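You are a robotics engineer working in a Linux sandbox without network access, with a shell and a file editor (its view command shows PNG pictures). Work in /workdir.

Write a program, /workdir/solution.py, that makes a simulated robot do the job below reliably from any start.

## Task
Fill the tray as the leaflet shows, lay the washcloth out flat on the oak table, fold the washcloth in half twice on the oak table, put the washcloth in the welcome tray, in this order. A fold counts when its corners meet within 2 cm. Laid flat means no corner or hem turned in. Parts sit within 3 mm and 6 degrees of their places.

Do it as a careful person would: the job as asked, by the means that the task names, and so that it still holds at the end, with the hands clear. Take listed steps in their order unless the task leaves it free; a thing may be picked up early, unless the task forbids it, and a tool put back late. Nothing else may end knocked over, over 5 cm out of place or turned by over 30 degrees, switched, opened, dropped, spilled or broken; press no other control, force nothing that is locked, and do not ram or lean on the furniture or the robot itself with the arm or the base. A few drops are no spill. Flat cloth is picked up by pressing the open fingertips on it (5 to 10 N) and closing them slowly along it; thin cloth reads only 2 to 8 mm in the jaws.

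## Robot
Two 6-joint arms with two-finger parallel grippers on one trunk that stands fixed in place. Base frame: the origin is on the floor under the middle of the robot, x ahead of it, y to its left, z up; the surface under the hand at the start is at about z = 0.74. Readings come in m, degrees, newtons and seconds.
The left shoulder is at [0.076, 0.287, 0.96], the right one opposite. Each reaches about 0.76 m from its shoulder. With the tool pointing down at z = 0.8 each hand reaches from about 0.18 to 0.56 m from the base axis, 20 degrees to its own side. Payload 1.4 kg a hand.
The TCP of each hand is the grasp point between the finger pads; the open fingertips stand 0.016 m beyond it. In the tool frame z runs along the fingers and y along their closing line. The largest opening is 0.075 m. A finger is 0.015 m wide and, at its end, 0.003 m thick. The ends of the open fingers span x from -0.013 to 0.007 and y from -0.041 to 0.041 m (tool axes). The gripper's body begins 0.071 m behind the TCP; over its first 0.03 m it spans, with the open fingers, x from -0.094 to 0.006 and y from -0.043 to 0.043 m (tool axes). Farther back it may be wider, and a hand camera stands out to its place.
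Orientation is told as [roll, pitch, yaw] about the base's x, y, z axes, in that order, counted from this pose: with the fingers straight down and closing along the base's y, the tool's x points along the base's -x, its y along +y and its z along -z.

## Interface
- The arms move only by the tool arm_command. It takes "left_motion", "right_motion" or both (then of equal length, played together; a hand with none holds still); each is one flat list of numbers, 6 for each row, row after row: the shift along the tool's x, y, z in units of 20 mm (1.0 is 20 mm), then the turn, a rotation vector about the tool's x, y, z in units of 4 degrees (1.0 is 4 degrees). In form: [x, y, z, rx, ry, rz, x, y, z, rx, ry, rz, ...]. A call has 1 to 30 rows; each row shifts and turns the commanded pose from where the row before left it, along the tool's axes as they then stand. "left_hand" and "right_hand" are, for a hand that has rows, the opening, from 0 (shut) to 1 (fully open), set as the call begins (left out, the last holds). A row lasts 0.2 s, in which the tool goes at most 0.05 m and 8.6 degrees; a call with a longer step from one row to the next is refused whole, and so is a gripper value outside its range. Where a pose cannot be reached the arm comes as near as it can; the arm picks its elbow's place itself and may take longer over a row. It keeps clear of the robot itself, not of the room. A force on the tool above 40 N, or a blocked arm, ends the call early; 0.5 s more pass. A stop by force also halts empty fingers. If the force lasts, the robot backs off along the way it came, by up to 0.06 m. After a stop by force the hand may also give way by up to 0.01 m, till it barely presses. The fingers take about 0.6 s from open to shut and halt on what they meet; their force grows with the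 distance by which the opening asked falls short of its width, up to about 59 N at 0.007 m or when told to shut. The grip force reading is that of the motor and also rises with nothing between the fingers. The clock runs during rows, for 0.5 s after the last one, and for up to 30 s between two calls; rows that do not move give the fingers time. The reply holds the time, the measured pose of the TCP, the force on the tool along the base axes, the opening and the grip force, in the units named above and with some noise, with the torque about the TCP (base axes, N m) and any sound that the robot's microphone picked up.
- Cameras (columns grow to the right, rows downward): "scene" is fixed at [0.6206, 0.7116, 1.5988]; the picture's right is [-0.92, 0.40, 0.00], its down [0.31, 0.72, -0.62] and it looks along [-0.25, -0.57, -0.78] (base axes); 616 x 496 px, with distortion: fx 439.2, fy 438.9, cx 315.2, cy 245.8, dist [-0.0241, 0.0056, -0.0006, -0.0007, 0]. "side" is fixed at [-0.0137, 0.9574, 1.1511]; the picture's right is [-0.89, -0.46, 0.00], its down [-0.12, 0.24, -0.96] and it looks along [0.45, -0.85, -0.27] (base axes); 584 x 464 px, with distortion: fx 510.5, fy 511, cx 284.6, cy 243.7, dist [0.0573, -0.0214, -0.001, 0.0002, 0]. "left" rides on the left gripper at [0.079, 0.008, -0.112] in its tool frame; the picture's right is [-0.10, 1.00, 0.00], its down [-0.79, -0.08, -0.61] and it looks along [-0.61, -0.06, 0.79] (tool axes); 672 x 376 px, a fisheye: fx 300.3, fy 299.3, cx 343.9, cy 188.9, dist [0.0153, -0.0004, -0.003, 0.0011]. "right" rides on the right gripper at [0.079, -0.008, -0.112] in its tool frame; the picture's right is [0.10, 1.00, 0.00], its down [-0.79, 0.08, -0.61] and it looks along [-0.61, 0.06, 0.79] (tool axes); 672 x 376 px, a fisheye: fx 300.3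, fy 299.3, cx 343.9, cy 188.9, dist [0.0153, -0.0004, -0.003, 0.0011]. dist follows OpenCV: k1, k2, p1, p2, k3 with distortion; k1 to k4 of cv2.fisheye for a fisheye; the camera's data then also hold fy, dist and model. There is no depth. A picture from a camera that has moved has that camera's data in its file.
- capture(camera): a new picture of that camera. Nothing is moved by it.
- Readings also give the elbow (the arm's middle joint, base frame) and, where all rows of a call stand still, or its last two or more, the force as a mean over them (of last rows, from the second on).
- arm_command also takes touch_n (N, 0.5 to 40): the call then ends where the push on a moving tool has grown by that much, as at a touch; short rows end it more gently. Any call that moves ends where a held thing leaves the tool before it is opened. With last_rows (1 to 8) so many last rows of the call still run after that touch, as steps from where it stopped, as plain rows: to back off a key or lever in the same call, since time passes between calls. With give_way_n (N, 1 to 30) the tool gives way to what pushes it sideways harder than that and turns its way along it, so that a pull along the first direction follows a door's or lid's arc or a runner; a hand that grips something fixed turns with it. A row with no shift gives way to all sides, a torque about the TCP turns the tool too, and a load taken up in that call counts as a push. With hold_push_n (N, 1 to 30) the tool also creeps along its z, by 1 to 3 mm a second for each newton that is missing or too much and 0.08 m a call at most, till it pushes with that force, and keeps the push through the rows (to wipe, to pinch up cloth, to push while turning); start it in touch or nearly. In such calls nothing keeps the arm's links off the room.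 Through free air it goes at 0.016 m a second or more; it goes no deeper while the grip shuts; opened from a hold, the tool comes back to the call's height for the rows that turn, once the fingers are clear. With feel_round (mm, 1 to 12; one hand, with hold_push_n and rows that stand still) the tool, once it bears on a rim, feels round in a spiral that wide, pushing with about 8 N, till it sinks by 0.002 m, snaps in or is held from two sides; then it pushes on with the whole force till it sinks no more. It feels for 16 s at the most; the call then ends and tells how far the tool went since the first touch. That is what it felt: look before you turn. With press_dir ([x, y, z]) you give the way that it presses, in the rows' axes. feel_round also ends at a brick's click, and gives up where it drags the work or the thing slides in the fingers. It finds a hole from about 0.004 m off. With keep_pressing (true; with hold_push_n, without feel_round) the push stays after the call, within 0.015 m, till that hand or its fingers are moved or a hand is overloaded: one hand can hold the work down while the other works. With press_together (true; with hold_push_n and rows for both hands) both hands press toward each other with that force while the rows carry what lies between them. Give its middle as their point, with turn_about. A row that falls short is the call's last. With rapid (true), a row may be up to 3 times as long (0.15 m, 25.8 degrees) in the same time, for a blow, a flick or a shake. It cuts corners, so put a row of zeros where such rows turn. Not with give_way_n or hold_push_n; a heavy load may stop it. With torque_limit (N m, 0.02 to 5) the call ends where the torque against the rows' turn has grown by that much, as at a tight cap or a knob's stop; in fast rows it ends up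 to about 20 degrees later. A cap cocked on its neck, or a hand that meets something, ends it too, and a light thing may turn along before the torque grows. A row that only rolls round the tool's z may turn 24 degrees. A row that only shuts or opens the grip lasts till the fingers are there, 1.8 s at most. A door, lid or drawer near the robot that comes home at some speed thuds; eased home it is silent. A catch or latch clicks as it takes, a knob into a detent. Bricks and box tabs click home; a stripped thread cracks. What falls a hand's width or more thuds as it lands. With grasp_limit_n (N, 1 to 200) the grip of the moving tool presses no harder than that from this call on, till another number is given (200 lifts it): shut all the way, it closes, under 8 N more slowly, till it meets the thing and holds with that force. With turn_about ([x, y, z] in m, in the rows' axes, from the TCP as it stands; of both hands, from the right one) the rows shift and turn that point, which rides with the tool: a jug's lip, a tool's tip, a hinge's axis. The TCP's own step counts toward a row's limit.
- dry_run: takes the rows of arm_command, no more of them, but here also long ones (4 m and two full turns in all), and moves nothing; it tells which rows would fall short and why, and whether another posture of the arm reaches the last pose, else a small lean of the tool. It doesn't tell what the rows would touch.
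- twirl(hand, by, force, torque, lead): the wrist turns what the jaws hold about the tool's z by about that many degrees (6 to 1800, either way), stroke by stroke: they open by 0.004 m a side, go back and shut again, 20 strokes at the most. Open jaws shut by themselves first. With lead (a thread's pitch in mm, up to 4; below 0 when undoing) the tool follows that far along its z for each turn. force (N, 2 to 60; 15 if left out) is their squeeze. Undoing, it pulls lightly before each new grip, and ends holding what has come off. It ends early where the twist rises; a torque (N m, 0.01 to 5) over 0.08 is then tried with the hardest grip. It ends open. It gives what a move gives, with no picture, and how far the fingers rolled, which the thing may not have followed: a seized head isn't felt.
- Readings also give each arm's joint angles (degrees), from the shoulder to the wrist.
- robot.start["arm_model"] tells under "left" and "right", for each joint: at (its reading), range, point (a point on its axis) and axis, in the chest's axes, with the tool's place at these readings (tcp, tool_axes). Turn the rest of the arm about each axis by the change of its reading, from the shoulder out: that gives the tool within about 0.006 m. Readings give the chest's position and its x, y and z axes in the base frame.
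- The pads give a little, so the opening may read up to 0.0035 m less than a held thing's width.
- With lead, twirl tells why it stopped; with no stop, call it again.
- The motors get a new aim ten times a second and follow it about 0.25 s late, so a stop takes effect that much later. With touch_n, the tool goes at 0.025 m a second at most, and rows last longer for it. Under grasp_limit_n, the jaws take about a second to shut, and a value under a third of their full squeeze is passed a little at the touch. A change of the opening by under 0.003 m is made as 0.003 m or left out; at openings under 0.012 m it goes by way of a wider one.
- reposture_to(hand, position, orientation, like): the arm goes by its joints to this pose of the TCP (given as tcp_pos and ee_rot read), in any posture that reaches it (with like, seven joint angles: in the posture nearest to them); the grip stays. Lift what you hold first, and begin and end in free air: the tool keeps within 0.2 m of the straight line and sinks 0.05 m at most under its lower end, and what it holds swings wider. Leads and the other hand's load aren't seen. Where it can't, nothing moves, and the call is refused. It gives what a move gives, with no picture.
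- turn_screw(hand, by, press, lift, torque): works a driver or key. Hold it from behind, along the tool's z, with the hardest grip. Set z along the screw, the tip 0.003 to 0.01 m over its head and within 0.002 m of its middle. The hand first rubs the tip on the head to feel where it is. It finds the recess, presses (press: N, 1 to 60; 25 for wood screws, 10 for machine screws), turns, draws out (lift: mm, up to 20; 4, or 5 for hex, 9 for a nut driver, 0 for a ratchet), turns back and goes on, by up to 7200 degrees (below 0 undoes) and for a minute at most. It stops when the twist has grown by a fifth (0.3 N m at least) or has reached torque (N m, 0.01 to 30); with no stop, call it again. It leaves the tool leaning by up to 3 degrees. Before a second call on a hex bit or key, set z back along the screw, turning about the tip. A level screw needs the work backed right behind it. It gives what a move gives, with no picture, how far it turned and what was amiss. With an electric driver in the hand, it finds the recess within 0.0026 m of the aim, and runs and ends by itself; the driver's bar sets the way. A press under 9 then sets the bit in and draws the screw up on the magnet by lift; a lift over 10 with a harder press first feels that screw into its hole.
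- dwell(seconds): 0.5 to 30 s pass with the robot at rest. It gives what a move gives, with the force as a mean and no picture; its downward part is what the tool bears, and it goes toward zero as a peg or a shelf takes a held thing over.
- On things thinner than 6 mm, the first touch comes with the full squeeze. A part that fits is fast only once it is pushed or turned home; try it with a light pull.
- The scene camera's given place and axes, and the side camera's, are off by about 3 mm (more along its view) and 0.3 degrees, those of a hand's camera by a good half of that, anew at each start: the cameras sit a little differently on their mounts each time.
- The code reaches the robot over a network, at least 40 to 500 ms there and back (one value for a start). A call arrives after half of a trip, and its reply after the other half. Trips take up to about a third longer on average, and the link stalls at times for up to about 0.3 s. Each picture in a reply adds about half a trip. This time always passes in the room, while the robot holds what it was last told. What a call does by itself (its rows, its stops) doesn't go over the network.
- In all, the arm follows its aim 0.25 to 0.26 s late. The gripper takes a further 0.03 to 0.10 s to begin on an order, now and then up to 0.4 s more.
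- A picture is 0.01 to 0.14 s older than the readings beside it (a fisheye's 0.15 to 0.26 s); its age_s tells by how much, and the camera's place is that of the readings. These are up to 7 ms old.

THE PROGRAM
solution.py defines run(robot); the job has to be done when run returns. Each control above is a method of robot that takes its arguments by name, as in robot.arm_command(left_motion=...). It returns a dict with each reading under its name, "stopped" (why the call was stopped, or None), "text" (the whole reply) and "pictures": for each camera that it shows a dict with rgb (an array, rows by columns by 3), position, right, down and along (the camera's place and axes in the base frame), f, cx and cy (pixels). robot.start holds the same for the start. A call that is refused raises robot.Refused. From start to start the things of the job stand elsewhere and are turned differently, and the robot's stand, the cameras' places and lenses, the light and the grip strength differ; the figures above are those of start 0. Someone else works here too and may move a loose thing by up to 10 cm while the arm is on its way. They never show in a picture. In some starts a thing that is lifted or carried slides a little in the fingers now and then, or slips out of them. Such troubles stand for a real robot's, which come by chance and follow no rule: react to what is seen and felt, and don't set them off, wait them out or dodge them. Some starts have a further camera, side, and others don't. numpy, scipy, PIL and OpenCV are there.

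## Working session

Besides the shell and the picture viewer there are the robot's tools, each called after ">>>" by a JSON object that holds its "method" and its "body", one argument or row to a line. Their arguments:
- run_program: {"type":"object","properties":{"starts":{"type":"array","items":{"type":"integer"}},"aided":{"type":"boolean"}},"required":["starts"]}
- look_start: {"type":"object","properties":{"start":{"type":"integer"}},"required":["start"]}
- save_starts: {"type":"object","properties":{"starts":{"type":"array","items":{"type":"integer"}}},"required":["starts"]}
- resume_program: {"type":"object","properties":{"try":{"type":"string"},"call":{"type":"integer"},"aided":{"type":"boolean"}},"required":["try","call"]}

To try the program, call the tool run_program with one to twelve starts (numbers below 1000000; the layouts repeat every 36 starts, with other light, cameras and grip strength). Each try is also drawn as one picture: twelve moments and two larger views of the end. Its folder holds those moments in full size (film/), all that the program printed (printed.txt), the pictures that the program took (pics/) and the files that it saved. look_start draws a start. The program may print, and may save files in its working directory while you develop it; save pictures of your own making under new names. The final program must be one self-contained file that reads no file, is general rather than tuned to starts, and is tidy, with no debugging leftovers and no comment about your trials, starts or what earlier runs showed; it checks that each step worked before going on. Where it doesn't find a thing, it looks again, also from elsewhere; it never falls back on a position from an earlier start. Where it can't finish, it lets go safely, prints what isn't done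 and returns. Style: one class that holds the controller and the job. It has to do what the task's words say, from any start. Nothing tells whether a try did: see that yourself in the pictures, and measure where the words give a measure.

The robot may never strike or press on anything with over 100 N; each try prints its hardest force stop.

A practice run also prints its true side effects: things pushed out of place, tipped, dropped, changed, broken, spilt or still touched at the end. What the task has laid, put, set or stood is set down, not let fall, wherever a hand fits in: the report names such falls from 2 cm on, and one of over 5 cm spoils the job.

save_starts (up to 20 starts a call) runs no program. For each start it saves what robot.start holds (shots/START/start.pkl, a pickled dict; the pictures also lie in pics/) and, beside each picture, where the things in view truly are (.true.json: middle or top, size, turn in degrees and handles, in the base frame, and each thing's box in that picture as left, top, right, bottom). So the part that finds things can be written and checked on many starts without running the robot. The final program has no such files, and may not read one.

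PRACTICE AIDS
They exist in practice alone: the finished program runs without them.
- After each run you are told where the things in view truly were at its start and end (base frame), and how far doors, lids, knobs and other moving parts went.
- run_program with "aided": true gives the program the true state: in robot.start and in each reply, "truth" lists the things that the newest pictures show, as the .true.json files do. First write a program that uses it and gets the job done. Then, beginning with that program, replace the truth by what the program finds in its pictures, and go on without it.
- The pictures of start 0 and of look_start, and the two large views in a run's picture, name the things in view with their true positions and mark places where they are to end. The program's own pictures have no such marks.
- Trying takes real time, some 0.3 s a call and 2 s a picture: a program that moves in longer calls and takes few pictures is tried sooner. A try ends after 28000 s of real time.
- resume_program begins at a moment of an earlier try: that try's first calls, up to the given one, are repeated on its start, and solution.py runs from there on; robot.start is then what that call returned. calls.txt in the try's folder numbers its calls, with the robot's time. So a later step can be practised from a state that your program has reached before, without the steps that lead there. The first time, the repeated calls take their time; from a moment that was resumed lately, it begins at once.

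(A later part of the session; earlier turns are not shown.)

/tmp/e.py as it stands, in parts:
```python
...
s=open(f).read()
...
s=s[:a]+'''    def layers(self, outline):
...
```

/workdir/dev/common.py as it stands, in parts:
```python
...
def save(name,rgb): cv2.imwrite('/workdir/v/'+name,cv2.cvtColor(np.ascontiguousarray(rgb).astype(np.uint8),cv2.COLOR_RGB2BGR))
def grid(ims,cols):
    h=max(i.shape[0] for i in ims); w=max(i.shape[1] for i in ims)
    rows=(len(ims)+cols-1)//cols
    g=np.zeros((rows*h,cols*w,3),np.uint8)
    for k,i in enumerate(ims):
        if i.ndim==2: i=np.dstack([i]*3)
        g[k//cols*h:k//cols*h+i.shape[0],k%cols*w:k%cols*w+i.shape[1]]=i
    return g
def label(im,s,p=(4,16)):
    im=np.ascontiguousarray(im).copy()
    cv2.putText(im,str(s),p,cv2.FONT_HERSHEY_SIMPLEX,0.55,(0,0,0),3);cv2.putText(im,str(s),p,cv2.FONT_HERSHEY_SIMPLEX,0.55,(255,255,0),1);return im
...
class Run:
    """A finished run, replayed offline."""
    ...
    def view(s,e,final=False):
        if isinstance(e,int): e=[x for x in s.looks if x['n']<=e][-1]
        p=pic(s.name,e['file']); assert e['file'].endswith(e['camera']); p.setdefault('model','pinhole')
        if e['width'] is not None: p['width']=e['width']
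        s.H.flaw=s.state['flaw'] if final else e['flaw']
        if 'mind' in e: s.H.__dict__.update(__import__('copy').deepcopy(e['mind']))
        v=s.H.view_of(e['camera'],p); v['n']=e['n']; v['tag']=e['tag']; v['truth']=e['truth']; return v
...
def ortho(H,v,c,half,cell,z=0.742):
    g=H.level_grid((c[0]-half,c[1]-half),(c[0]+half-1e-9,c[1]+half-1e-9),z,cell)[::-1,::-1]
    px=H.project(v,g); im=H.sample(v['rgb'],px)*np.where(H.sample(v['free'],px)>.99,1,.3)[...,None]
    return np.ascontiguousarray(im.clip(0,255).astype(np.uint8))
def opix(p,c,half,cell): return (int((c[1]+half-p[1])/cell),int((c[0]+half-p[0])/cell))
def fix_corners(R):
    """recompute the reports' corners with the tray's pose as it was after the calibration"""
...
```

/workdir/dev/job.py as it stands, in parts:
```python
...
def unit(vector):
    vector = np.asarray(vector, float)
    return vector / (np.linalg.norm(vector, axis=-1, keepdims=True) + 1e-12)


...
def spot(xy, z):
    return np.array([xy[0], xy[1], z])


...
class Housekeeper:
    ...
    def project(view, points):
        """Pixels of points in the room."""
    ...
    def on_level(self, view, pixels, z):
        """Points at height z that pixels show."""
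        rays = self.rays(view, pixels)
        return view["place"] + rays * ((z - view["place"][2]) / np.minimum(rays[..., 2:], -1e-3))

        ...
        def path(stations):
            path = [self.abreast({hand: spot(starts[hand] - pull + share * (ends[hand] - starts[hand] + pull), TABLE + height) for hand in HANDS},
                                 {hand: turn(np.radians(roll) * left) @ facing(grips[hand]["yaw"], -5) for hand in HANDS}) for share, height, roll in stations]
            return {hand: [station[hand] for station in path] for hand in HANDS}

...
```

>>> {"method": "run_program", "body": {
  "starts": [0,1,2,7,9,11,14,16,17,18,19,22],
  "aided": true
}}

```text
start 0: the program ran to its end; ended at 924 s after 396 calls; force stops 0; side effects: none; picture: runs/051_start0/film.png
truly, at the start (base frame, m): monoi flask middle [0.43, -0.341, 0.779], turned -104.0 degrees; lotion flask middle [0.261, -0.349, 0.779], turned 59.0 degrees; bath salts flask middle [0.318, -0.346, 0.779], turned 75.0 degrees; guest soap middle [0.608, -0.24, 0.752], turned -160.0 degrees; bud vase middle [0.591, -0.013, 0.764], turned -142.0 degrees; tiare flower middle [0.58, -0.112, 0.751], turned 138.0 degrees; washcloth middle [0.373, 0.149, 0.758], its own corners [[0.385, 0.245, 0.743], [0.411, 0.144, 0.743], [0.427, -0.003, 0.754], [0.255, 0.192, 0.743]], 38% lying open; oak table top [0.525, 0.375, 0.74], turned -90.0 degrees; welcome tray top [0.333, -0.175, 0.746], turned -90.0 degrees; welcome tray middle [0.38, -0.175, 0.751], turned -90.0 degrees; flower block middle [0.575, 0.055, 0.754], turned -90.0 degrees
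truly, at the end (base frame, m): monoi flask middle [0.43, -0.341, 0.779], turned -104.0 degrees; lotion flask middle [0.261, -0.349, 0.779], turned 59.0 degrees; bath salts flask middle [0.318, -0.346, 0.779], turned 75.0 degrees; guest soap middle [0.608, -0.24, 0.752], turned -160.0 degrees; bud vase middle [0.591, -0.013, 0.764], turned -142.0 degrees; tiare flower middle [0.58, -0.112, 0.751], turned 138.0 degrees; washcloth middle [0.453, 0.098, 0.747], its own corners [[0.528, 0.238, 0.743], [0.528, 0.247, 0.751], [0.521, -0.036, 0.754], [0.52, -0.052, 0.746]], 51% lying open; oak table top [0.525, 0.375, 0.74], turned -90.0 degrees; welcome tray top [0.333, -0.175, 0.746], turned -90.0 degrees; welcome tray middle [0.38, -0.175, 0.751], turned -90.0 degrees; flower block middle [0.575, 0.055, 0.754], turned -90.0 degrees; orange t-shirt middle [0.412, 0.599, 0.766], its own corners (two of the hem, then the upper outer ends) [[0.43, 0.591, 0.741], [0.396, 0.65, 0.741], [0.374, 0.686, 0.745], [0.479, 0.526, 0.741]], the middle of its top edge [0.412, 0.714, 0.741], 24% lying open; leaflet middle [0.754, -0.125, 0.873], turned -90.0 degrees
Traceback (most recent call last):
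  File "solution.py", line 2716, in run
  File "solution.py", line 2736, in experiment
  File "solution.py", line 2373, in fold_twice
RuntimeError: the washcloth is not folded
cpu 27 MB 197 t 922.6 calls 396

start 1: the program ran to its end; ended at 1261 s after 492 calls; force stops 0; side effects: none; picture: runs/051_start1/film.png
truly, at the start (base frame, m): monoi flask middle [0.455, -0.381, 0.779], turned 1.0 degrees; lotion flask middle [0.398, -0.388, 0.779], turned -7.0 degrees; bath salts flask middle [0.281, -0.31, 0.779], turned -104.0 degrees; guest soap middle [0.535, -0.388, 0.752], turned -165.0 degrees; bud vase middle [0.626, -0.401, 0.764], turned -44.0 degrees; tiare flower middle [0.675, 0.135, 0.751], turned -84.0 degrees; washcloth middle [0.449, 0.02, 0.758], its own corners [[0.414, 0.113, 0.743], [0.476, 0.035, 0.743], [0.573, -0.05, 0.743], [0.416, 0.014, 0.768]], 33% lying open; oak table top [0.625, 0.325, 0.74], turned -90.0 degrees; welcome tray top [0.433, -0.225, 0.746], turned -90.0 degrees
truly, at the end (base frame, m): monoi flask middle [0.455, -0.381, 0.779], turned 1.0 degrees; lotion flask middle [0.398, -0.388, 0.779], turned -7.0 degrees; bath salts flask middle [0.281, -0.31, 0.779], turned -104.0 degrees; guest soap middle [0.535, -0.388, 0.752], turned -165.0 degrees; bud vase middle [0.626, -0.401, 0.764], turned -44.0 degrees; tiare flower middle [0.684, 0.199, 0.751], turned 112.0 degrees; washcloth middle [0.444, -0.206, 0.76], its own corners [[0.517, -0.134, 0.749], [0.513, -0.152, 0.755], [0.503, -0.127, 0.765], [0.518, -0.143, 0.767]], 24% lying open; oak table top [0.625, 0.325, 0.74], turned -90.0 degrees; welcome tray top [0.433, -0.225, 0.746], turned -90.0 degrees; welcome tray middle [0.48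, -0.225, 0.751], turned -90.0 degrees; flower block middle [0.675, 0.005, 0.754], turned -90.0 degrees; orange t-shirt middle [0.512, 0.549, 0.766], its own corners (two of the hem, then the upper outer ends) [[0.53, 0.541, 0.741], [0.496, 0.599, 0.741], [0.474, 0.636, 0.745], [0.579, 0.476, 0.741]], the middle of its top edge [0.512, 0.664, 0.741], 24% lying open; leaflet middle [0.833, -0.221, 0.873], turned -88.0 degrees
folded 39 t 426 folded 36 t 1206 folded 36 t 1206 stowed 27 cpu 29 MB 202 t 1257.8 calls 492

start 2: the program ran to its end; ended at 958 s after 478 calls; force stops 0; side effects: none; picture: runs/051_start2/film.png
truly, at the start (base frame, m): monoi flask middle [0.57, -0.413, 0.779], turned -4.0 degrees; lotion flask middle [0.284, -0.101, 0.779], turned 36.0 degrees; bath salts flask middle [0.321, -0.497, 0.779], turned 110.0 degrees; guest soap middle [0.409, -0.483, 0.752], turned -86.0 degrees; bud vase middle [0.503, -0.156, 0.764], turned 74.0 degrees; tiare flower middle [0.622, -0.193, 0.751], turned -72.0 degrees; washcloth middle [0.376, -0.016, 0.758], its own corners [[0.353, 0.076, 0.743], [0.408, -0.004, 0.743], [0.492, -0.113, 0.743], [0.249, -0.022, 0.743]], 34% lying open; oak table top [0.525, 0.225, 0.74], turned -90.0 degrees; welcome tray top [0.333, -0.325, 0.746], turned -90.0 degrees; welcome tray middle [0.38, -0.325, 0.751], turned -90.0 degrees; flower block middle [0.575, -0.095, 0.754], turned -90.0 degrees
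truly, at the end (base frame, m): monoi flask middle [0.57, -0.413, 0.779], turned -4.0 degrees; lotion flask middle [0.302, -0.205, 0.755], turned 91.0 degrees; bath salts flask middle [0.321, -0.497, 0.779], turned 110.0 degrees; guest soap middle [0.409, -0.483, 0.752], turned -86.0 degrees; bud vase middle [0.53, -0.199, 0.755], turned -100.0 degrees; tiare flower middle [0.622, -0.193, 0.751], turned -72.0 degrees; washcloth middle [0.345, -0.334, 0.759], its own corners [[0.389, -0.255, 0.755], [0.413, -0.257, 0.752], [0.424, -0.283, 0.757], [0.407, -0.253, 0.755]], 27% lying open; oak table top [0.525, 0.225, 0.74], turned -90.0 degrees; welcome tray top [0.333, -0.325, 0.746], turned -90.0 degrees; welcome tray middle [0.38, -0.325, 0.751], turned -90.0 degrees; orange t-shirt middle [0.412, 0.449, 0.766], its own corners (two of the hem, then the upper outer ends) [[0.43, 0.441, 0.741], [0.396, 0.5, 0.741], [0.374, 0.536, 0.745], [0.479, 0.376, 0.741]], the middle of its top edge [0.412, 0.564, 0.741], 24% lying open; flower block middle [0.575, -0.095, 0.754], turned -90.0 degrees; folded teal t-shirt middle [0.376, 0.86, 0.771], turned -89.0 degrees
folded 20 t 272 folded 48 t 898 folded 48 t 898 stowed 45 cpu 32 MB 206 t 957.9 calls 478

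start 7: the program ran to its end; ended at 272 s after 137 calls; force stops 0; side effects: none; picture: runs/051_start7/film.png
truly, at the start (base frame, m): monoi flask middle [0.418, -0.475, 0.779], turned 124.0 degrees; lotion flask middle [0.335, -0.492, 0.779], turned 41.0 degrees; bath salts flask middle [0.207, -0.476, 0.779], turned 10.0 degrees; guest soap middle [0.583, -0.286, 0.752], turned 68.0 degrees; bud vase middle [0.463, -0.084, 0.764], turned -96.0 degrees; tiare flower middle [0.527, 0.096, 0.751], turned 52.0 degrees; washcloth middle [0.313, 0.0, 0.763], its own corners [[0.324, 0.094, 0.743], [0.338, -0.008, 0.743], [0.389, -0.053, 0.759], [0.219, 0.063, 0.745]], 24% lying open; oak table top [0.525, 0.225, 0.74], turned -90.0 degrees; welcome tray top [0.333, -0.325, 0.746], turned -90.0 degrees; welcome tray middle [0.38, -0.325, 0.751], turned -90.0 degrees; flower block middle [0.575, -0.095, 0.754], turned -90.0 degrees
truly, at the end (base frame, m): monoi flask middle [0.418, -0.475, 0.779], turned 124.0 degrees; lotion flask middle [0.335, -0.492, 0.779], turned 41.0 degrees; bath salts flask middle [0.207, -0.476, 0.779], turned 10.0 degrees; guest soap middle [0.583, -0.286, 0.752], turned 68.0 degrees; bud vase middle [0.46, -0.092, 0.764], turned -78.0 degrees; tiare flower middle [0.521, 0.181, 0.751], turned 52.0 degrees; washcloth middle [0.375, 0.03, 0.748], its own corners [[0.536, 0.153, 0.743], [0.444, -0.099, 0.808], [0.202, -0.058, 0.743], [0.251, 0.171, 0.743]], 81% lying open; oak table top [0.525, 0.225, 0.74], turned -90.0 degrees; welcome tray top [0.333, -0.325, 0.746], turned -90.0 degrees; orange t-shirt middle [0.412, 0.449, 0.766], its own corners (two of the hem, then the upper outer ends) [[0.43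, 0.441, 0.741], [0.396, 0.5, 0.741], [0.374, 0.536, 0.745], [0.479, 0.376, 0.741]], the middle of its top edge [0.412, 0.564, 0.741], 24% lying open; flower block middle [0.575, -0.095, 0.754], turned -90.0 degrees; welcome tray middle [0.38, -0.325, 0.751], turned -90.0 degrees
Traceback (most recent call last):
  File "solution.py", line 2716, in run
  File "solution.py", line 2736, in experiment
  File "solution.py", line 2363, in fold_twice
  File "solution.py", line 2588, in flatten
  File "solution.py", line 2203, in flatten
  File "solution.py", line 1846, in see_cloth
  File "solution.py", line 855, in observe
  File "solution.py", line 801, in park
RuntimeError: the right arm cannot get out of the way
cpu 14 MB 196 t 272.3 calls 137

start 9: the program ran to its end; ended at 1013 s after 489 calls; force stops 0; side effects: none; picture: runs/051_start9/film.png
truly, at the start (base frame, m): monoi flask middle [0.438, -0.39, 0.779], turned -59.0 degrees; lotion flask middle [0.285, -0.366, 0.779], turned -159.0 degrees; bath salts flask middle [0.384, -0.42, 0.779], turned 166.0 degrees; guest soap middle [0.578, -0.205, 0.752], turned -10.0 degrees; bud vase middle [0.39, -0.075, 0.764], turned 167.0 degrees; tiare flower middle [0.531, -0.039, 0.751], turned -173.0 degrees; washcloth middle [0.335, 0.091, 0.763], its own corners [[0.311, 0.172, 0.743], [0.364, 0.09, 0.743], [0.448, 0.018, 0.747], [0.216, 0.107, 0.752]], 23% lying open; oak table top [0.525, 0.325, 0.74], turned -90.0 degrees; welcome tray top [0.333, -0.225, 0.746], turned -90.0 degrees; welcome tray middle [0.38, -0.225, 0.751], turned -90.0 degrees; flower block middle [0.575, 0.005, 0.754], turned -90.0 degrees
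truly, at the end (base frame, m): monoi flask middle [0.438, -0.39, 0.779], turned -59.0 degrees; lotion flask middle [0.285, -0.366, 0.779], turned -159.0 degrees; bath salts flask middle [0.384, -0.42, 0.779], turned 166.0 degrees; guest soap middle [0.578, -0.205, 0.752], turned -10.0 degrees; bud vase middle [0.39, -0.075, 0.764], turned 167.0 degrees; tiare flower middle [0.441, -0.092, 0.751], turned 90.0 degrees; washcloth middle [0.424, 0.191, 0.759], its own corners [[0.43, 0.14, 0.743], [0.373, 0.285, 0.743], [0.327, 0.221, 0.744], [0.401, 0.136, 0.742]], 31% lying open; oak table top [0.525, 0.325, 0.74], turned -90.0 degrees; welcome tray top [0.333, -0.225, 0.746], turned -90.0 degrees; orange t-shirt middle [0.412, 0.549, 0.766], its own corners (two of the hem, then the upper outer ends) [[0.43, 0.541, 0.741], [0.396, 0.6, 0.741], [0.374, 0.636, 0.745], [0.479, 0.476, 0.741]], the middle of its top edge [0.412, 0.664, 0.741], 24% lying open; flower block middle [0.575, 0.005, 0.754], turned -90.0 degrees; welcome tray middle [0.38, -0.225, 0.751], turned -90.0 degrees
folded 38 t 634 Traceback (most recent call last):
  File "solution.py", line 2716, in run
  File "solution.py", line 2736, in experiment
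  File "solution.py", line 2363, in fold_twice
  File "solution.py", line 2588, in flatten
  File "solution.py", line 2231, in flatten
RuntimeError: the washcloth does not lie flat
cpu 36 MB 206 t 1013.2 calls 489

start 11: the program ran to its end; ended at 746 s after 294 calls; force stops 0; side effects: none; picture: runs/051_start11/film.png
truly, at the start (base frame, m): monoi flask middle [0.467, -0.387, 0.779], turned -178.0 degrees; lotion flask middle [0.309, -0.372, 0.779], turned 171.0 degrees; bath salts flask middle [0.617, -0.367, 0.779], turned -23.0 degrees; guest soap middle [0.585, -0.244, 0.752], turned -172.0 degrees; bud vase middle [0.555, 0.098, 0.764], turned 54.0 degrees; tiare flower middle [0.586, -0.145, 0.751], turned -169.0 degrees; washcloth middle [0.324, 0.032, 0.761], its own corners [[0.337, 0.119, 0.743], [0.343, 0.019, 0.742], [0.397, -0.079, 0.744], [0.25, 0.1, 0.756]], 26% lying open; oak table top [0.525, 0.325, 0.74], turned -90.0 degrees; welcome tray top [0.333, -0.225, 0.746], turned -90.0 degrees; flower block middle [0.575, 0.005, 0.754], turned -90.0 degrees; welcome tray middle [0.38, -0.225, 0.751], turned -90.0 degrees
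truly, at the end (base frame, m): monoi flask middle [0.467, -0.387, 0.779], turned -178.0 degrees; lotion flask middle [0.309, -0.372, 0.779], turned 171.0 degrees; bath salts flask middle [0.617, -0.367, 0.779], turned -23.0 degrees; guest soap middle [0.585, -0.244, 0.752], turned -172.0 degrees; bud vase middle [0.555, 0.098, 0.764], turned 54.0 degrees; tiare flower middle [0.583, -0.146, 0.751], turned -170.0 degrees; washcloth middle [0.396, 0.065, 0.746], its own corners [[0.532, -0.081, 0.743], [0.251, -0.073, 0.743], [0.248, 0.186, 0.749], [0.524, 0.204, 0.743]], 86% lying open; oak table top [0.525, 0.325, 0.74], turned -90.0 degrees; welcome tray top [0.333, -0.225, 0.746], turned -90.0 degrees; welcome tray middle [0.38, -0.225, 0.751], turned -90.0 degrees; flower block middle [0.575, 0.005, 0.754], turned -90.0 degrees; orange t-shirt middle [0.412, 0.549, 0.766], its own corners (two of the hem, then the upper outer ends) [[0.43, 0.541, 0.741], [0.396, 0.6, 0.741], [0.374, 0.636, 0.745], [0.478, 0.476, 0.741]], the middle of its top edge [0.412, 0.664, 0.741], 24% lying open
Traceback (most recent call last):
  File "solution.py", line 2716, in run
  File "solution.py", line 2736, in experiment
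  File "solution.py", line 2363, in fold_twice
  File "solution.py", line 2588, in flatten
  File "solution.py", line 2231, in flatten
RuntimeError: the washcloth does not lie flat
cpu 29 MB 199 t 746.0 calls 294

start 14: the program ran to its end; ended at 691 s after 277 calls; force stops 0; side effects: none; picture: runs/051_start14/film.png
truly, at the start (base frame, m): monoi flask middle [0.333, -0.303, 0.779], turned 60.0 degrees; lotion flask middle [0.215, -0.292, 0.779], turned -118.0 degrees; bath salts flask middle [0.598, -0.305, 0.779], turned -80.0 degrees; guest soap middle [0.608, -0.072, 0.752], turned 172.0 degrees; bud vase middle [0.484, 0.239, 0.764], turned -93.0 degrees; tiare flower middle [0.49, 0.154, 0.751], turned -10.0 degrees; washcloth middle [0.286, 0.144, 0.763], its own corners [[0.268, 0.227, 0.743], [0.316, 0.142, 0.743], [0.398, 0.064, 0.757], [0.17, 0.171, 0.749]], 24% lying open; oak table top [0.525, 0.425, 0.74], turned -90.0 degrees; welcome tray top [0.333, -0.125, 0.746], turned -90.0 degrees; welcome tray middle [0.38, -0.125, 0.751], turned -90.0 degrees; flower block middle [0.575, 0.105, 0.754], turned -90.0 degrees
truly, at the end (base frame, m): monoi flask middle [0.333, -0.303, 0.779], turned 60.0 degrees; lotion flask middle [0.215, -0.292, 0.779], turned -118.0 degrees; bath salts flask middle [0.598, -0.305, 0.779], turned -80.0 degrees; guest soap middle [0.608, -0.072, 0.752], turned 172.0 degrees; bud vase middle [0.483, 0.239, 0.764], turned -94.0 degrees; tiare flower middle [0.222, 0.161, 0.751], turned -89.0 degrees; washcloth middle [0.389, 0.163, 0.749], its own corners [[0.523, 0.011, 0.747], [0.241, 0.027, 0.754], [0.242, 0.307, 0.744], [0.525, 0.261, 0.76]], 88% lying open; oak table top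 [0.525, 0.425, 0.74], turned -90.0 degrees; welcome tray top [0.333, -0.125, 0.746], turned -90.0 degrees; welcome tray middle [0.38, -0.125, 0.751], turned -90.0 degrees; flower block middle [0.575, 0.105, 0.754], turned -90.0 degrees; orange t-shirt middle [0.412, 0.649, 0.766], its own corners (two of the hem, then the upper outer ends) [[0.43, 0.641, 0.741], [0.396, 0.7, 0.741], [0.374, 0.736, 0.745], [0.479, 0.576, 0.741]], the middle of its top edge [0.412, 0.764, 0.741], 24% lying open
Traceback (most recent call last):
  File "solution.py", line 2716, in run
  File "solution.py", line 2736, in experiment
  File "solution.py", line 2363, in fold_twice
  File "solution.py", line 2588, in flatten
  File "solution.py", line 2231, in flatten
RuntimeError: the washcloth does not lie flat
cpu 25 MB 203 t 690.7 calls 277

start 16: the program ran to its end; ended at 1622 s after 669 calls; force stops 1, the hardest at 40 N; side effects: none; picture: runs/051_start16/film.png
truly, at the start (base frame, m): monoi flask middle [0.318, -0.378, 0.779], turned -18.0 degrees; lotion flask middle [0.44, -0.362, 0.779], turned -6.0 degrees; bath salts flask middle [0.382, -0.385, 0.779], turned -161.0 degrees; guest soap middle [0.645, -0.076, 0.752], turned 95.0 degrees; bud vase middle [0.642, -0.308, 0.764], turned 112.0 degrees; tiare flower middle [0.649, -0.163, 0.751], turned -24.0 degrees; washcloth middle [0.47, 0.032, 0.761], its own corners [[0.443, 0.117, 0.743], [0.497, 0.035, 0.743], [0.583, -0.055, 0.743], [0.41, 0.073, 0.749]], 24% lying open; oak table top [0.575, 0.325, 0.74], turned -90.0 degrees; welcome tray top [0.383, -0.225, 0.746], turned -90.0 degrees; welcome tray middle [0.43, -0.225, 0.751], turned -90.0 degrees; flower block middle [0.625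, 0.005, 0.754], turned -90.0 degrees
truly, at the end (base frame, m): monoi flask middle [0.318, -0.378, 0.779], turned -18.0 degrees; lotion flask middle [0.44, -0.362, 0.779], turned -6.0 degrees; bath salts flask middle [0.382, -0.385, 0.779], turned -161.0 degrees; guest soap middle [0.645, -0.076, 0.752], turned 95.0 degrees; bud vase middle [0.642, -0.308, 0.764], turned 112.0 degrees; tiare flower middle [0.649, -0.163, 0.751], turned -24.0 degrees; washcloth middle [0.385, -0.223, 0.762], its own corners [[0.445, -0.162, 0.765], [0.449, -0.141, 0.753], [0.444, -0.172, 0.755], [0.448, -0.151, 0.756]], 24% lying open; oak table top [0.575, 0.325, 0.74], turned -90.0 degrees; welcome tray top [0.382, -0.225, 0.746], turned -90.0 degrees; welcome tray middle [0.429, -0.225, 0.751], turned -90.0 degrees; orange t-shirt middle [0.462, 0.549, 0.766], its own corners (two of the hem, then the upper outer ends) [[0.48, 0.541, 0.741], [0.446, 0.599, 0.741], [0.424, 0.636, 0.745], [0.529, 0.476, 0.741]], the middle of its top edge [0.462, 0.664, 0.741], 24% lying open
folded 37 t 428 folded 30 t 1528 folded 30 t 1528 stowed 31 cpu 41 MB 206 t 1619.8 calls 669

start 17: the program ran to its end; ended at 918 s after 424 calls; force stops 0; side effects: none; picture: runs/051_start17/film.png
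truly, at the start (base frame, m): monoi flask middle [0.579, -0.193, 0.779], turned 50.0 degrees; lotion flask middle [0.238, -0.337, 0.779], turned 94.0 degrees; bath salts flask middle [0.526, -0.335, 0.779], turned 87.0 degrees; guest soap middle [0.435, -0.325, 0.752], turned 42.0 degrees; bud vase middle [0.576, -0.28, 0.764], turned -15.0 degrees; tiare flower middle [0.54, 0.001, 0.751], turned -44.0 degrees; washcloth middle [0.31, 0.102, 0.757], its own corners [[0.272, 0.199, 0.743], [0.342, 0.12, 0.743], [0.435, 0.008, 0.743], [0.185, 0.052, 0.743]], 39% lying open; oak table top [0.525, 0.375, 0.74], turned -90.0 degrees; welcome tray top [0.333, -0.175, 0.746], turned -90.0 degrees; flower block middle [0.575, 0.055, 0.754], turned -90.0 degrees; welcome tray middle [0.38, -0.175, 0.751], turned -90.0 degrees
truly, at the end (base frame, m): monoi flask middle [0.579, -0.193, 0.779], turned 50.0 degrees; lotion flask middle [0.238, -0.337, 0.779], turned 94.0 degrees; bath salts flask middle [0.526, -0.335, 0.779], turned 87.0 degrees; guest soap middle [0.435, -0.325, 0.752], turned 42.0 degrees; bud vase middle [0.576, -0.28, 0.764], turned -15.0 degrees; tiare flower middle [0.377, -0.031, 0.751], turned -76.0 degrees; washcloth middle [0.409, 0.351, 0.764], its own corners [[0.4, 0.329, 0.745], [0.436, 0.439, 0.756], [0.396, 0.386, 0.743], [0.408, 0.382, 0.742]], 21% lying open; oak table top [0.525, 0.375, 0.74], turned -90.0 degrees; welcome tray top [0.333, -0.175, 0.746], turned -90.0 degrees; flower block middle [0.575, 0.055, 0.754], turned -90.0 degrees; orange t-shirt middle [0.412, 0.599, 0.766], its own corners (two of the hem, then the upper outer ends) [[0.43, 0.591, 0.741], [0.396, 0.65, 0.741], [0.374, 0.686, 0.745], [0.479, 0.526, 0.741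]], the middle of its top edge [0.412, 0.714, 0.741], 24% lying open
folded 32 t 499 Traceback (most recent call last):
  File "solution.py", line 2716, in run
  File "solution.py", line 2736, in experiment
  File "solution.py", line 2363, in fold_twice
  File "solution.py", line 2588, in flatten
  File "solution.py", line 2231, in flatten
RuntimeError: the washcloth does not lie flat
cpu 30 MB 202 t 917.6 calls 424

start 18: the program ran to its end; ended at 760 s after 279 calls; force stops 1, the hardest at 40 N; side effects: none; picture: runs/051_start18/film.png
truly, at the start (base frame, m): monoi flask middle [0.497, -0.441, 0.779], turned 42.0 degrees; lotion flask middle [0.261, -0.416, 0.779], turned -9.0 degrees; bath salts flask middle [0.669, -0.436, 0.779], turned 140.0 degrees; guest soap middle [0.665, -0.189, 0.752], turned -95.0 degrees; bud vase middle [0.492, 0.085, 0.764], turned 35.0 degrees; tiare flower middle [0.63, -0.285, 0.751], turned 50.0 degrees; washcloth middle [0.371, 0.01, 0.757], its own corners [[0.401, 0.106, 0.743], [0.41, 0.001, 0.743], [0.414, -0.13, 0.771], [0.243, 0.063, 0.743]], 38% lying open; oak table top [0.575, 0.275, 0.74], turned -90.0 degrees; welcome tray top [0.383, -0.275, 0.746], turned -90.0 degrees; welcome tray middle [0.43, -0.275, 0.751], turned -90.0 degrees; flower block middle [0.625, -0.045, 0.754], turned -90.0 degrees
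truly, at the end (base frame, m): monoi flask middle [0.497, -0.441, 0.779], turned 42.0 degrees; lotion flask middle [0.261, -0.416, 0.779], turned -9.0 degrees; bath salts flask middle [0.669, -0.436, 0.779], turned 140.0 degrees; guest soap middle [0.665, -0.189, 0.752], turned -95.0 degrees; bud vase middle [0.489, 0.068, 0.764], turned 34.0 degrees; tiare flower middle [0.63, -0.285, 0.751], turned 50.0 degrees; washcloth middle [0.417, 0.041, 0.751], its own corners [[0.281, -0.099, 0.758], [0.265, 0.178, 0.743], [0.548, 0.177, 0.743], [0.561, -0.095, 0.743]], 82% lying open; oak table top [0.575, 0.275, 0.74], turned -90.0 degrees; welcome tray top [0.383, -0.275, 0.746], turned -90.0 degrees; welcome tray middle [0.43, -0.275, 0.751], turned -90.0 degrees; flower block middle [0.625, -0.045, 0.754], turned -90.0 degrees; orange t-shirt middle [0.462, 0.499, 0.766], its own corners (two of the hem, then the upper outer ends) [[0.48, 0.491, 0.741], [0.446, 0.549, 0.741], [0.424, 0.586, 0.745], [0.529, 0.426, 0.741]], the middle of its top edge [0.462, 0.614, 0.741], 24% lying open
Traceback (most recent call last):
  File "solution.py", line 2716, in run
  File "solution.py", line 2736, in experiment
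  File "solution.py", line 2363, in fold_twice
  File "solution.py", line 2588, in flatten
  File "solution.py", line 2231, in flatten
RuntimeError: the washcloth does not lie flat
cpu 23 MB 199 t 760.1 calls 279

start 19: the program ran to its end; ended at 938 s after 438 calls; force stops 0; side effects: none; picture: runs/051_start19/film.png
truly, at the start (base frame, m): monoi flask middle [0.664, -0.312, 0.779], turned 22.0 degrees; lotion flask middle [0.275, -0.351, 0.779], turned 57.0 degrees; bath salts flask middle [0.357, -0.331, 0.779], turned 105.0 degrees; guest soap middle [0.496, -0.353, 0.752], turned 153.0 degrees; bud vase middle [0.574, -0.184, 0.764], turned 83.0 degrees; tiare flower middle [0.496, -0.015, 0.751], turned -79.0 degrees; washcloth middle [0.379, 0.179, 0.762], its own corners [[0.394, 0.265, 0.743], [0.398, 0.164, 0.743], [0.447, 0.071, 0.745], [0.307, 0.245, 0.756]], 25% lying open; oak table top [0.525, 0.375, 0.74], turned -90.0 degrees; welcome tray top [0.333, -0.175, 0.746], turned -90.0 degrees; flower block middle [0.575, 0.055, 0.754], turned -90.0 degrees; welcome tray middle [0.38, -0.175, 0.751], turned -90.0 degrees
truly, at the end (base frame, m): monoi flask middle [0.664, -0.312, 0.779], turned 22.0 degrees; lotion flask middle [0.275, -0.351, 0.779], turned 57.0 degrees; bath salts flask middle [0.357, -0.331, 0.779], turned 105.0 degrees; guest soap middle [0.496, -0.353, 0.752], turned 153.0 degrees; bud vase middle [0.574, -0.184, 0.764], turned 83.0 degrees; tiare flower middle [0.454, -0.033, 0.751], turned 9.0 degrees; washcloth middle [0.339, -0.17, 0.759], its own corners [[0.41, -0.106, 0.756], [0.411, -0.088, 0.749], [0.411, -0.115, 0.772], [0.396, -0.097, 0.758]], 26% lying open; oak table top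 [0.525, 0.375, 0.74], turned -90.0 degrees; welcome tray top [0.333, -0.176, 0.746], turned -90.0 degrees; welcome tray middle [0.38, -0.176, 0.751], turned -90.0 degrees; orange t-shirt middle [0.412, 0.599, 0.766], its own corners (two of the hem, then the upper outer ends) [[0.43, 0.591, 0.741], [0.396, 0.65, 0.741], [0.374, 0.686, 0.745], [0.479, 0.526, 0.741]], the middle of its top edge [0.412, 0.714, 0.741], 24% lying open
folded 34 t 501 folded 20 t 888 folded 20 t 888 stowed 27 cpu 28 MB 205 t 936.6 calls 438

start 22: the program ran to its end; ended at 1136 s after 512 calls; force stops 1, the hardest at 40 N; side effects: none; picture: runs/051_start22/film.png
truly, at the start (base frame, m): monoi flask middle [0.584, -0.38, 0.779], turned -172.0 degrees; lotion flask middle [0.524, -0.407, 0.779], turned 127.0 degrees; bath salts flask middle [0.43, -0.372, 0.779], turned 17.0 degrees; guest soap middle [0.645, -0.062, 0.752], turned 176.0 degrees; bud vase middle [0.386, -0.016, 0.764], turned 97.0 degrees; tiare flower middle [0.687, -0.261, 0.751], turned 50.0 degrees; washcloth middle [0.441, 0.136, 0.763], its own corners [[0.421, 0.219, 0.743], [0.467, 0.132, 0.743], [0.552, 0.047, 0.753], [0.324, 0.163, 0.75]], 24% lying open; oak table top [0.625, 0.325, 0.74], turned -90.0 degrees; welcome tray top [0.433, -0.225, 0.746], turned -90.0 degrees; welcome tray middle [0.48, -0.225, 0.751], turned -90.0 degrees
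truly, at the end (base frame, m): monoi flask middle [0.584, -0.38, 0.779], turned -172.0 degrees; lotion flask middle [0.524, -0.407, 0.779], turned 127.0 degrees; bath salts flask middle [0.43, -0.372, 0.779], turned 17.0 degrees; guest soap middle [0.641, -0.05, 0.752], turned 173.0 degrees; bud vase middle [0.325, 0.026, 0.755], turned 42.0 degrees; tiare flower middle [0.687, -0.261, 0.751], turned 50.0 degrees; washcloth middle [0.446, -0.223, 0.759], its own corners [[0.511, -0.157, 0.749], [0.506, -0.153, 0.754], [0.5, -0.135, 0.758], [0.518, -0.147, 0.764]], 27% lying open; oak table top [0.625, 0.325, 0.74], turned -90.0 degrees; welcome tray top [0.433, -0.225, 0.746], turned -90.0 degrees; welcome tray middle [0.48, -0.225, 0.751], turned -90.0 degrees; flower block middle [0.675, 0.005, 0.754], turned -90.0 degrees; orange t-shirt middle [0.512, 0.549, 0.766], its own corners (two of the hem, then the upper outer ends) [[0.53, 0.541, 0.741], [0.496, 0.599, 0.741], [0.474, 0.636, 0.745], [0.579, 0.476, 0.741]], the middle of its top edge [0.512, 0.664, 0.741], 24% lying open; leaflet middle [0.854, -0.175, 0.873], turned -90.0 degrees
folded 20 t 656 folded 31 t 1092 folded 31 t 1092 stowed 25 cpu 34 MB 204 t 1134.8 calls 512
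```

```bash
cd /workdir/dev; for s in 1 2 16; do echo "== $s"; grep -E "slack|TROUBLE|fold[12] |press more|pinched \[[0-9.]*\]$" ../runs/051_start$s/notes.txt | cut -c1-150 | tail -28; done
```

```text
== 1
[88 t=237] press more {'left': 2.6, 'right': -0.5999999999999996}
[129 t=339] fold1 [149.2377 299.6842] 1 open 0.51 area 0.4838 [[513, 219, 4], [514, -78, 3], [514, -70, 13], [512, 223, 22]]
[139 t=373] pinched [8.1]
[143 t=383] slack 8 [ -1.0209  -0.7287 -27.7313]
[145 t=385] slack 8 [ -0.6145  -5.9846 -24.6804]
[147 t=387] slack 6 [ -0.6196 -11.8546 -24.6179]
[149 t=389] slack -8 [  0.3113 -16.8269 -23.905 ]
[151 t=391] slack -8 [  0.3829 -16.9242 -17.3208]
[158 t=409] slack -2 [ 218.7627 -324.6596 -250.8158]
[164 t=426] fold2 [151.9277 168.5766] 2 open 0.28 area 0.2708 [[517, 203, 3], [519, 234, 12], [513, 242, 3], [521, 207, 10]]
[176 t=449] pinched [7.4]
[191 t=488] pinched [4.8]
[327 t=861] TROUBLE the fingers have not caught the washcloth
[341 t=890] fold1 [299.4601 290.9729] 0 open 0.99 area 0.946 [[593, 199, 3], [297, 202, 6], [293, -87, 4], [581, -98, 5]]
[411 t=1052] fold1 [147.2972 306.7108] 1 open 0.51 area 0.4852 [[521, 207, 3], [520, 217, 13], [510, -75, 14], [503, -90, 5]]
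[421 t=1089] pinched [4.1]
[422 t=1089] TROUBLE the fingers have not caught both layers of the washcloth
[432 t=1111] fold2 [142.8177 303.8772] 1 open 0.51 area 0.4682 [[523, 187, 3], [522, 197, 13], [507, -93, 10], [507, -104, 4]]
[442 t=1151] pinched [6.3]
[446 t=1162] slack 22 [ -1.4953  -0.2105 -26.984 ]
[448 t=1164] slack 4 [ -2.1393 -17.2048 -24.3181]
[450 t=1167] slack -4 [ -2.0894 -20.4863 -24.0578]
[452 t=1169] slack -4 [ -0.6607 -21.6734 -17.2438]
[459 t=1190] slack -2 [ 226.0386 -348.0181 -249.7042]
[465 t=1206] fold2 [149.389  165.3929] 2 open 0.28 area 0.2642 [[524, 183, 3], [525, 183, 11], [511, 216, 3], [523, 202, 19]]
[479 t=1236] pinched [10.7]
== 2
[111 t=227] pinched [7.6]
[115 t=235] slack 4 [ -0.5057  -0.6569 -26.1782]
[117 t=236] slack 6 [  0.7928  -4.1326 -21.2118]
[119 t=236] slack 2 [  0.8929  -8.6717 -21.1353]
[121 t=237] slack 2 [  2.6736  -9.7123 -15.3928]
[128 t=250] slack -2 [ 214.9376 -360.6449 -244.7308]
[135 t=272] fold2 [149.3663 152.2509] 2 open 0.27 area 0.2416 [[494, 181, 5], [482, 197, 20], [492, 196, 17], [500, 194, 11]]
[148 t=296] pinched [11.9]
[163 t=330] pinched [7.4]
[178 t=358] pinched [7.7]
[193 t=393] pinched [2.7]
[252 t=522] pinched [5.0]
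[318 t=654] press more {'left': 2.7, 'right': 0.10000000000000009}
[319 t=655] press more {'left': 2.7, 'right': -0.2999999999999998}
[365 t=757] press more {'left': 4.4, 'right': -0.40000000000000036}
[388 t=793] fold1 [156.3849 307.4676] 1 open 0.55 area 0.4997 [[492, 177, 12], [522, 163, 10], [518, -130, 4], [515, -116, 20]]
[397 t=815] pinched [4.3]
[398 t=815] TROUBLE the fingers have not caught both layers of the washcloth
[410 t=834] fold2 [157.435 291.046] 1 open 0.49 area 0.4589 [[494, 151, 12], [521, 146, 10], [531, -126, 10], [531, -122, 18]]
[412 t=838] TROUBLE the washcloth's ends are not to be seen
[419 t=848] fold2 [155.072  288.2139] 1 open 0.49 area 0.4611 [[494, 151, 12], [521, 146, 10], [531, -126, 10], [531, -122, 18]]
[428 t=870] pinched [6.8]
[432 t=877] slack 18 [  7.1057   1.7289 -13.5104]
[434 t=878] slack 5.196e-14 [  3.8154 -13.1873 -10.5497]
[436 t=879] slack 5.196e-14 [  0.3589 -12.2932  -7.0766]
[444 t=893] slack -22 [ 222.7859 -403.059  -240.3698]
[447 t=898] fold2 [158.0192 155.6643] 2 open 0.27 area 0.259 [[500, 178, 9], [526, 177, 7], [532, 142, 13], [517, 178, 10]]
[464 t=933] pinched [12.4]
== 16
[174 t=425] slack 4 [ 241.7678 -338.8385 -249.3067]
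[177 t=428] fold2 [151.9193 165.1535] 2 open 0.29 area 0.2678 [[523, 191, 5], [520, 207, 21], [512, 226, 4], [520, 198, 8]]
[190 t=459] pinched [10.4]
[208 t=502] pinched [4.6]
[250 t=620] pinched [2.4]
[290 t=733] pinched [6.3]
[374 t=945] TROUBLE the fingers have not caught the washcloth
[387 t=973] fold1 [296.9411 297.451 ] 0 open 1 area 0.9694 [[527, -96, 5], [545, 198, 8], [250, 209, 3], [235, -84, 3]]
[402 t=1009] TROUBLE the fingers have not caught the washcloth
[417 t=1044] fold1 [297.4121 297.2416] 0 open 1 area 0.9666 [[517, -103, 5], [542, 191, 8], [248, 206, 3], [225, -83, 4]]
[478 t=1208] TROUBLE the fingers have not caught the washcloth
[490 t=1228] fold1 [295.166  297.5879] 0 open 0.99 area 0.9499 [[529, -107, 5], [562, 186, 8], [267, 202, 4], [242, -85, 5]]
[529 t=1326] press more {'left': 4.2, 'right': 3.8}
[530 t=1327] press more {'left': -0.5, 'right': 3.1}
[569 t=1402] fold1 [149.0932 307.3198] 1 open 0.52 area 0.494 [[492, -105, 4], [520, 190, 7], [519, 200, 19], [500, -94, 17]]
[578 t=1431] pinched [4.3]
[579 t=1431] TROUBLE the fingers have not caught both layers of the washcloth
[592 t=1454] fold2 [151.0926 299.8442] 1 open 0.51 area 0.4819 [[492, -109, 5], [522, 179, 7], [522, 185, 18], [501, -107, 13]]
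[602 t=1487] pinched [7.1]
[606 t=1498] slack 8 [  1.0504  -1.2524 -25.1773]
[608 t=1499] slack 8 [ -2.3341  -5.944  -22.6462]
[610 t=1501] slack 6 [ -2.774  -13.0124 -22.1813]
[612 t=1503] slack -2 [ -2.1453 -16.9127 -21.6793]
[614 t=1504] slack -2 [ -2.0068 -16.5824 -16.2439]
[621 t=1525] slack -2 [ 243.9113 -355.5921 -250.211 ]
[624 t=1528] fold2 [148.9914 160.7521] 2 open 0.29 area 0.2581 [[524, 194, 15], [523, 174, 3], [525, 177, 8], [531, 203, 3]]
[640 t=1568] pinched [10.4]
[658 t=1604] pinched [13.3]
```

```bash
cd /workdir/dev; cat > t95.py <<'EOF'
import sys
from common import *
import job as jb
rows=[]
f=lambda v:'%3.0f %3.0f'%tuple(v[:2])
print('    FL: pinch moves, haul moves | tip-FR flat (pressed, shut) | flap by D | w | final FR-tip | tip-FL over | FR-FL')
for d in sorted(sum([glob.glob(f'/workdir/runs/{a}_*') for a in sys.argv[1].split(',')],[])):
    if not os.path.exists(d+'/log.pkl'): continue
    R=Run(os.path.basename(d)); H=R.H; L=R.log; fix_corners(R)
    reps=[e for e in L if 'report' in e and e['report']!='short']
    def tip(n,h='left'):
        e=[e for e in L if e['n']<n and 'pose' in e][-1]; p,Rr=e['pose'][h]; return p+.016*Rr[:,2],Rr,e['reply'][h+'_gripper_width']
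    for k,e in enumerate(reps):
        if e['tag']=='fold2' and e['report']=='pinched' and k+2<len(reps) and reps[k+1]['report']=='over':
            F=reps[k-1]['corners']; o=np.argsort(F[:,1]); o=np.r_[o[:2][np.argsort(F[o[:2],2])],o[2:][np.argsort(F[o[2:],2])]]
            F=F[o]; le=jb.unit(jb.spot(F[2]-F[0],0)); M=np.array([np.cross(le,jb.UP),le,jb.UP])*1000
            P,O,E=(reps[k+i]['corners'][o] for i in range(3))
            t00=tip(e['n']-2)[0]; t0=tip(e['n']-1)[0]; t1,_,w=tip(e['n']); t2,R2,w2=tip(reps[k+1]['n'])
            flap=(M@(F[2]-F[0]))[1]-(M@(P[2]-t1))[1]
            r=np.r_[(M@(P[2]-F[2]))[:2],(M@(O[2]-P[2]))[:2],(M@(t00-F[0]))[1],(M@(t0-F[0]))[1],flap,w*1000,(M@(E[0]-t2))[1],(M@(t2-O[2]))[1],(M@(E[0]-E[2]))[:2]]
            if abs(r[-1])<60: rows.append(r); print(f"{R.name:>12}",' '.join('%4.0f'%x for x in r))
A=np.array(rows); print(A.mean(0).round(1),A.std(0).round(1)); print(np.corrcoef(A.T)[8].round(2))
EOF
python3 t95.py 042,049,051
```

```text
    FL: pinch moves, haul moves | tip-FR flat (pressed, shut) | flap by D | w | final FR-tip | tip-FL over | FR-FL
 042_start10    3   -6    0    0   21   27   33    8   40  -26   -7   13
 042_start20    1   -6    0    0   20   28   32    7   20  -19    1    1
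 042_start27    1   -8   -0    1   23   30   35    9   20  -22  -17   -2
  042_start3    4   -9    0    0   25   28   37    6   21  -19   -5    1
 042_start30    3  -19    0    1   28   26   44    8   38  -24    5   10
 042_start32    4  -10   -1    3   16   22   31    8   24  -29   -1   -6
  042_start4    1   -3    0    0   19   28   28    9   25  -25   -5   -1
  042_start6    2   -4   -1    8   20   30   30    6   27  -28  -19   -1
  049_start0    4  -14    0    0   29   30   43    8   37  -20   20   16
  049_start1    1   -6   -4    5   18   23   28    7   22  -33   13  -13
 049_start11    3   -9   -1    4   21   26   33    5   24  -27    1   -3
 049_start12    3   -7   -0    1   20   26   31    6   21  -25    0   -4
 049_start13    1   -8    0    0   21   28   35    8   19  -21   10   -3
 049_start14    2  -13    1    0   23   27   39    6   24  -17   -2    6
 049_start15    1  -13    0    0   21   25   35    8   25  -28   -3   -4
 049_start16   -0   -6    0    1   21   30   32    6   26  -20  -13    5
  049_start2    1   -6    0    1   17   28   30    8   28  -28  -13   -0
  049_start7    2   -6   -0    1   17   28   31    7   24  -30  -11   -6
  049_start9    3   -6    0    0   32   36   41    7   22  -17   -6    4
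  051_start1    4  -16    0    0   27   28   44    8   39   -8    2   31
  051_start1    2   -9   -2    6   25   28   37    6   32  -14   -2   19
 051_start16    2   -8   -0    1   26   29   37    8   12    4   -3   16
 051_start16    3  -10   -2    5   27   30   40    7   37  -17   -1   20
 051_start17    3  -13    1   10   29   32   45    6   28   -6   -3   21
 051_start19    2   -9    0    0   27   30   37    8   45  -25   -8   21
 051_start19    1   -3   -1    2   26   30   32    7   31  -30   -2    1
  051_start2    3   -8    0    0   27   35   43    8   39  -22  -10   17
  051_start2   -2    1    8   20   19   18   18    7   24  -49    5  -35
 051_start22    3  -10   -4   18   26   31   40    6   30  -41   -2  -11
 051_start22    2   -9   -1    5   25   31   37    5   11  -20    7   -9
  051_start9    3  -13    0    2   26   29   40    8   25    3   -5   29
[  2.2  -8.6  -0.3   3.   23.3  28.3  35.4   7.1  27.  -22.1  -2.4   4.3] [ 1.4  4.   1.9  4.9  4.1  3.4  5.8  1.   8.  10.6  8.1 13.7]
[ 0.29 -0.31 -0.04 -0.06  0.33  0.14  0.34  0.26  1.   -0.1  -0.04  0.51]
```

```bash
cd /workdir/dev; cat > t96.py <<'EOF'
import sys
from common import *
import job as jb
rows=[]
print('shift, slack first..last held, after | FR-FL y, NR-FL, NL-FL | held resid, after resid | FR z')
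for d in sorted(sum([glob.glob(f'/workdir/runs/{a}_*') for a in sys.argv[1].split(',')],[])):
    R=Run(os.path.basename(d)); H=R.H; L=R.log; fix_corners(R)
    reps=[e for e in L if 'report' in e and e['report']!='short']
    for k,e in enumerate(reps):
        if e['tag']=='fold2' and e['report']=='pinched' and k+2<len(reps) and reps[k+1]['report']=='over':
            F=reps[k-1]['corners']; o=np.argsort(F[:,1]); o=np.r_[o[:2][np.argsort(F[o[:2],2])],o[2:][np.argsort(F[o[2:],2])]]
            F=F[o]; le=jb.unit(jb.spot(F[2]-F[0],0)); M=np.array([np.cross(le,jb.UP),le,jb.UP])*1000
            P,O,E=(reps[k+i]['corners'][o] for i in range(3))
            W=[x for x in L if e['n']<x['n']<reps[k+2]['n'] and 'watch' in x]; s=[2000*x['bulge']+3 for x in W]
            shift=(M@(O[2]-F[2]))[1]; fr,nr,nl=((M@(E[i]-E[2]))[1] for i in (0,1,3))
            mid=(fr+nr-nl)/2
            r=[shift,s[0],s[-2],s[-1],fr,nr,nl,mid,mid+s[-2]+2*shift,mid+s[-1]+2*shift,(E[0,2]-.74)*1000]
            rows.append(r); print(f"{R.name:>12} {W[0]['n']:4d}",' '.join('%4.0f'%x for x in r))
A=np.array(rows); print(A.mean(0).round(1),A.std(0).round(1))
EOF
python3 t96.py 051; cat > t97.py <<'EOF'
import sys
from common import *
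import job as jb
ims=[]
for a in sys.argv[1:]:
    name,n=a.split(':'); R=Run(name); H=R.H; fix_corners(R); n=int(n)
    b=[e for e in R.log if e.get('watch')=='before' and e['n']<n][-1]
    af=[e for e in R.log if e.get('watch')=='after' and e['n']>n][0]
    W=[e for e in R.log if e.get('watch')=='held' and b['n']<e['n']<af['n']]
    c=b['line']+.06*b['left']-[.03,0,0]
    for e in (b,W[0],W[-1],af):
        v=R.view(e['n']); im=ortho(H,v,c,.12,.00075,.749)
        cv2.circle(im,opix(b['line'],c,.12,.00075),3,(255,255,0),1)
        T=e['truth'].get('washcloth')
        for p in ([] if T is None else R.to_own(T['own_corners'])):
            g=H.on_level(v,H.project(v,p[None]),.749)[0]; cv2.circle(im,opix(g,c,.12,.00075),3,(255,0,0),1)
        ims.append(label(im,f"{name[4:]} {e['n']} {((v['place']-b['line'])*1000).round()}"))
save('a.png',grid(ims,4))
EOF
python3 t97.py 051_start1:143 051_start2:115 051_start16:606 051_start1:446
```

```text
shift, slack first..last held, after | FR-FL y, NR-FL, NL-FL | held resid, after resid | FR z
  051_start1  143  -16    8   -8   -2   31   39    4   33   -7   -1   12
  051_start1  446   -3   22   -4   -2   19   32    0   26   16   18   19
 051_start16  158   -7   34    4    4   16   35    7   22   12   12   21
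 051_start16  606   -5    8   -2   -2   20   30    3   23   12   12   15
 051_start17  218   -3   14   -2   -4   21   32    6   24   15   13   21
 051_start19  201   -9    6    2    2   21   30   -1   26   10   10   14
 051_start19  389   -1   16   -8  -10    1   16    2    7   -3   -5   23
  051_start2  115   -8    4    2   -2   17   15   12   10   -5   -9   20
  051_start2  432   21   18    0  -22  -35    1    2  -18   24    2   13
 051_start22  273    8   16   -6   -6  -11    4   -1   -3    7    7   23
 051_start22  471   -4   26   -8   -6   -9   17    2    3  -13  -11   23
  051_start9  286  -11   32    4    2   29   38    8   30   11    9   22
[-3.2 17.  -2.2 -4.  10.  24.1  3.6 15.2  6.6  4.8 18.8] [ 9.2  9.5  4.4  6.6 18.8 12.4  3.8 14.7 10.5  8.9  4. ]
```

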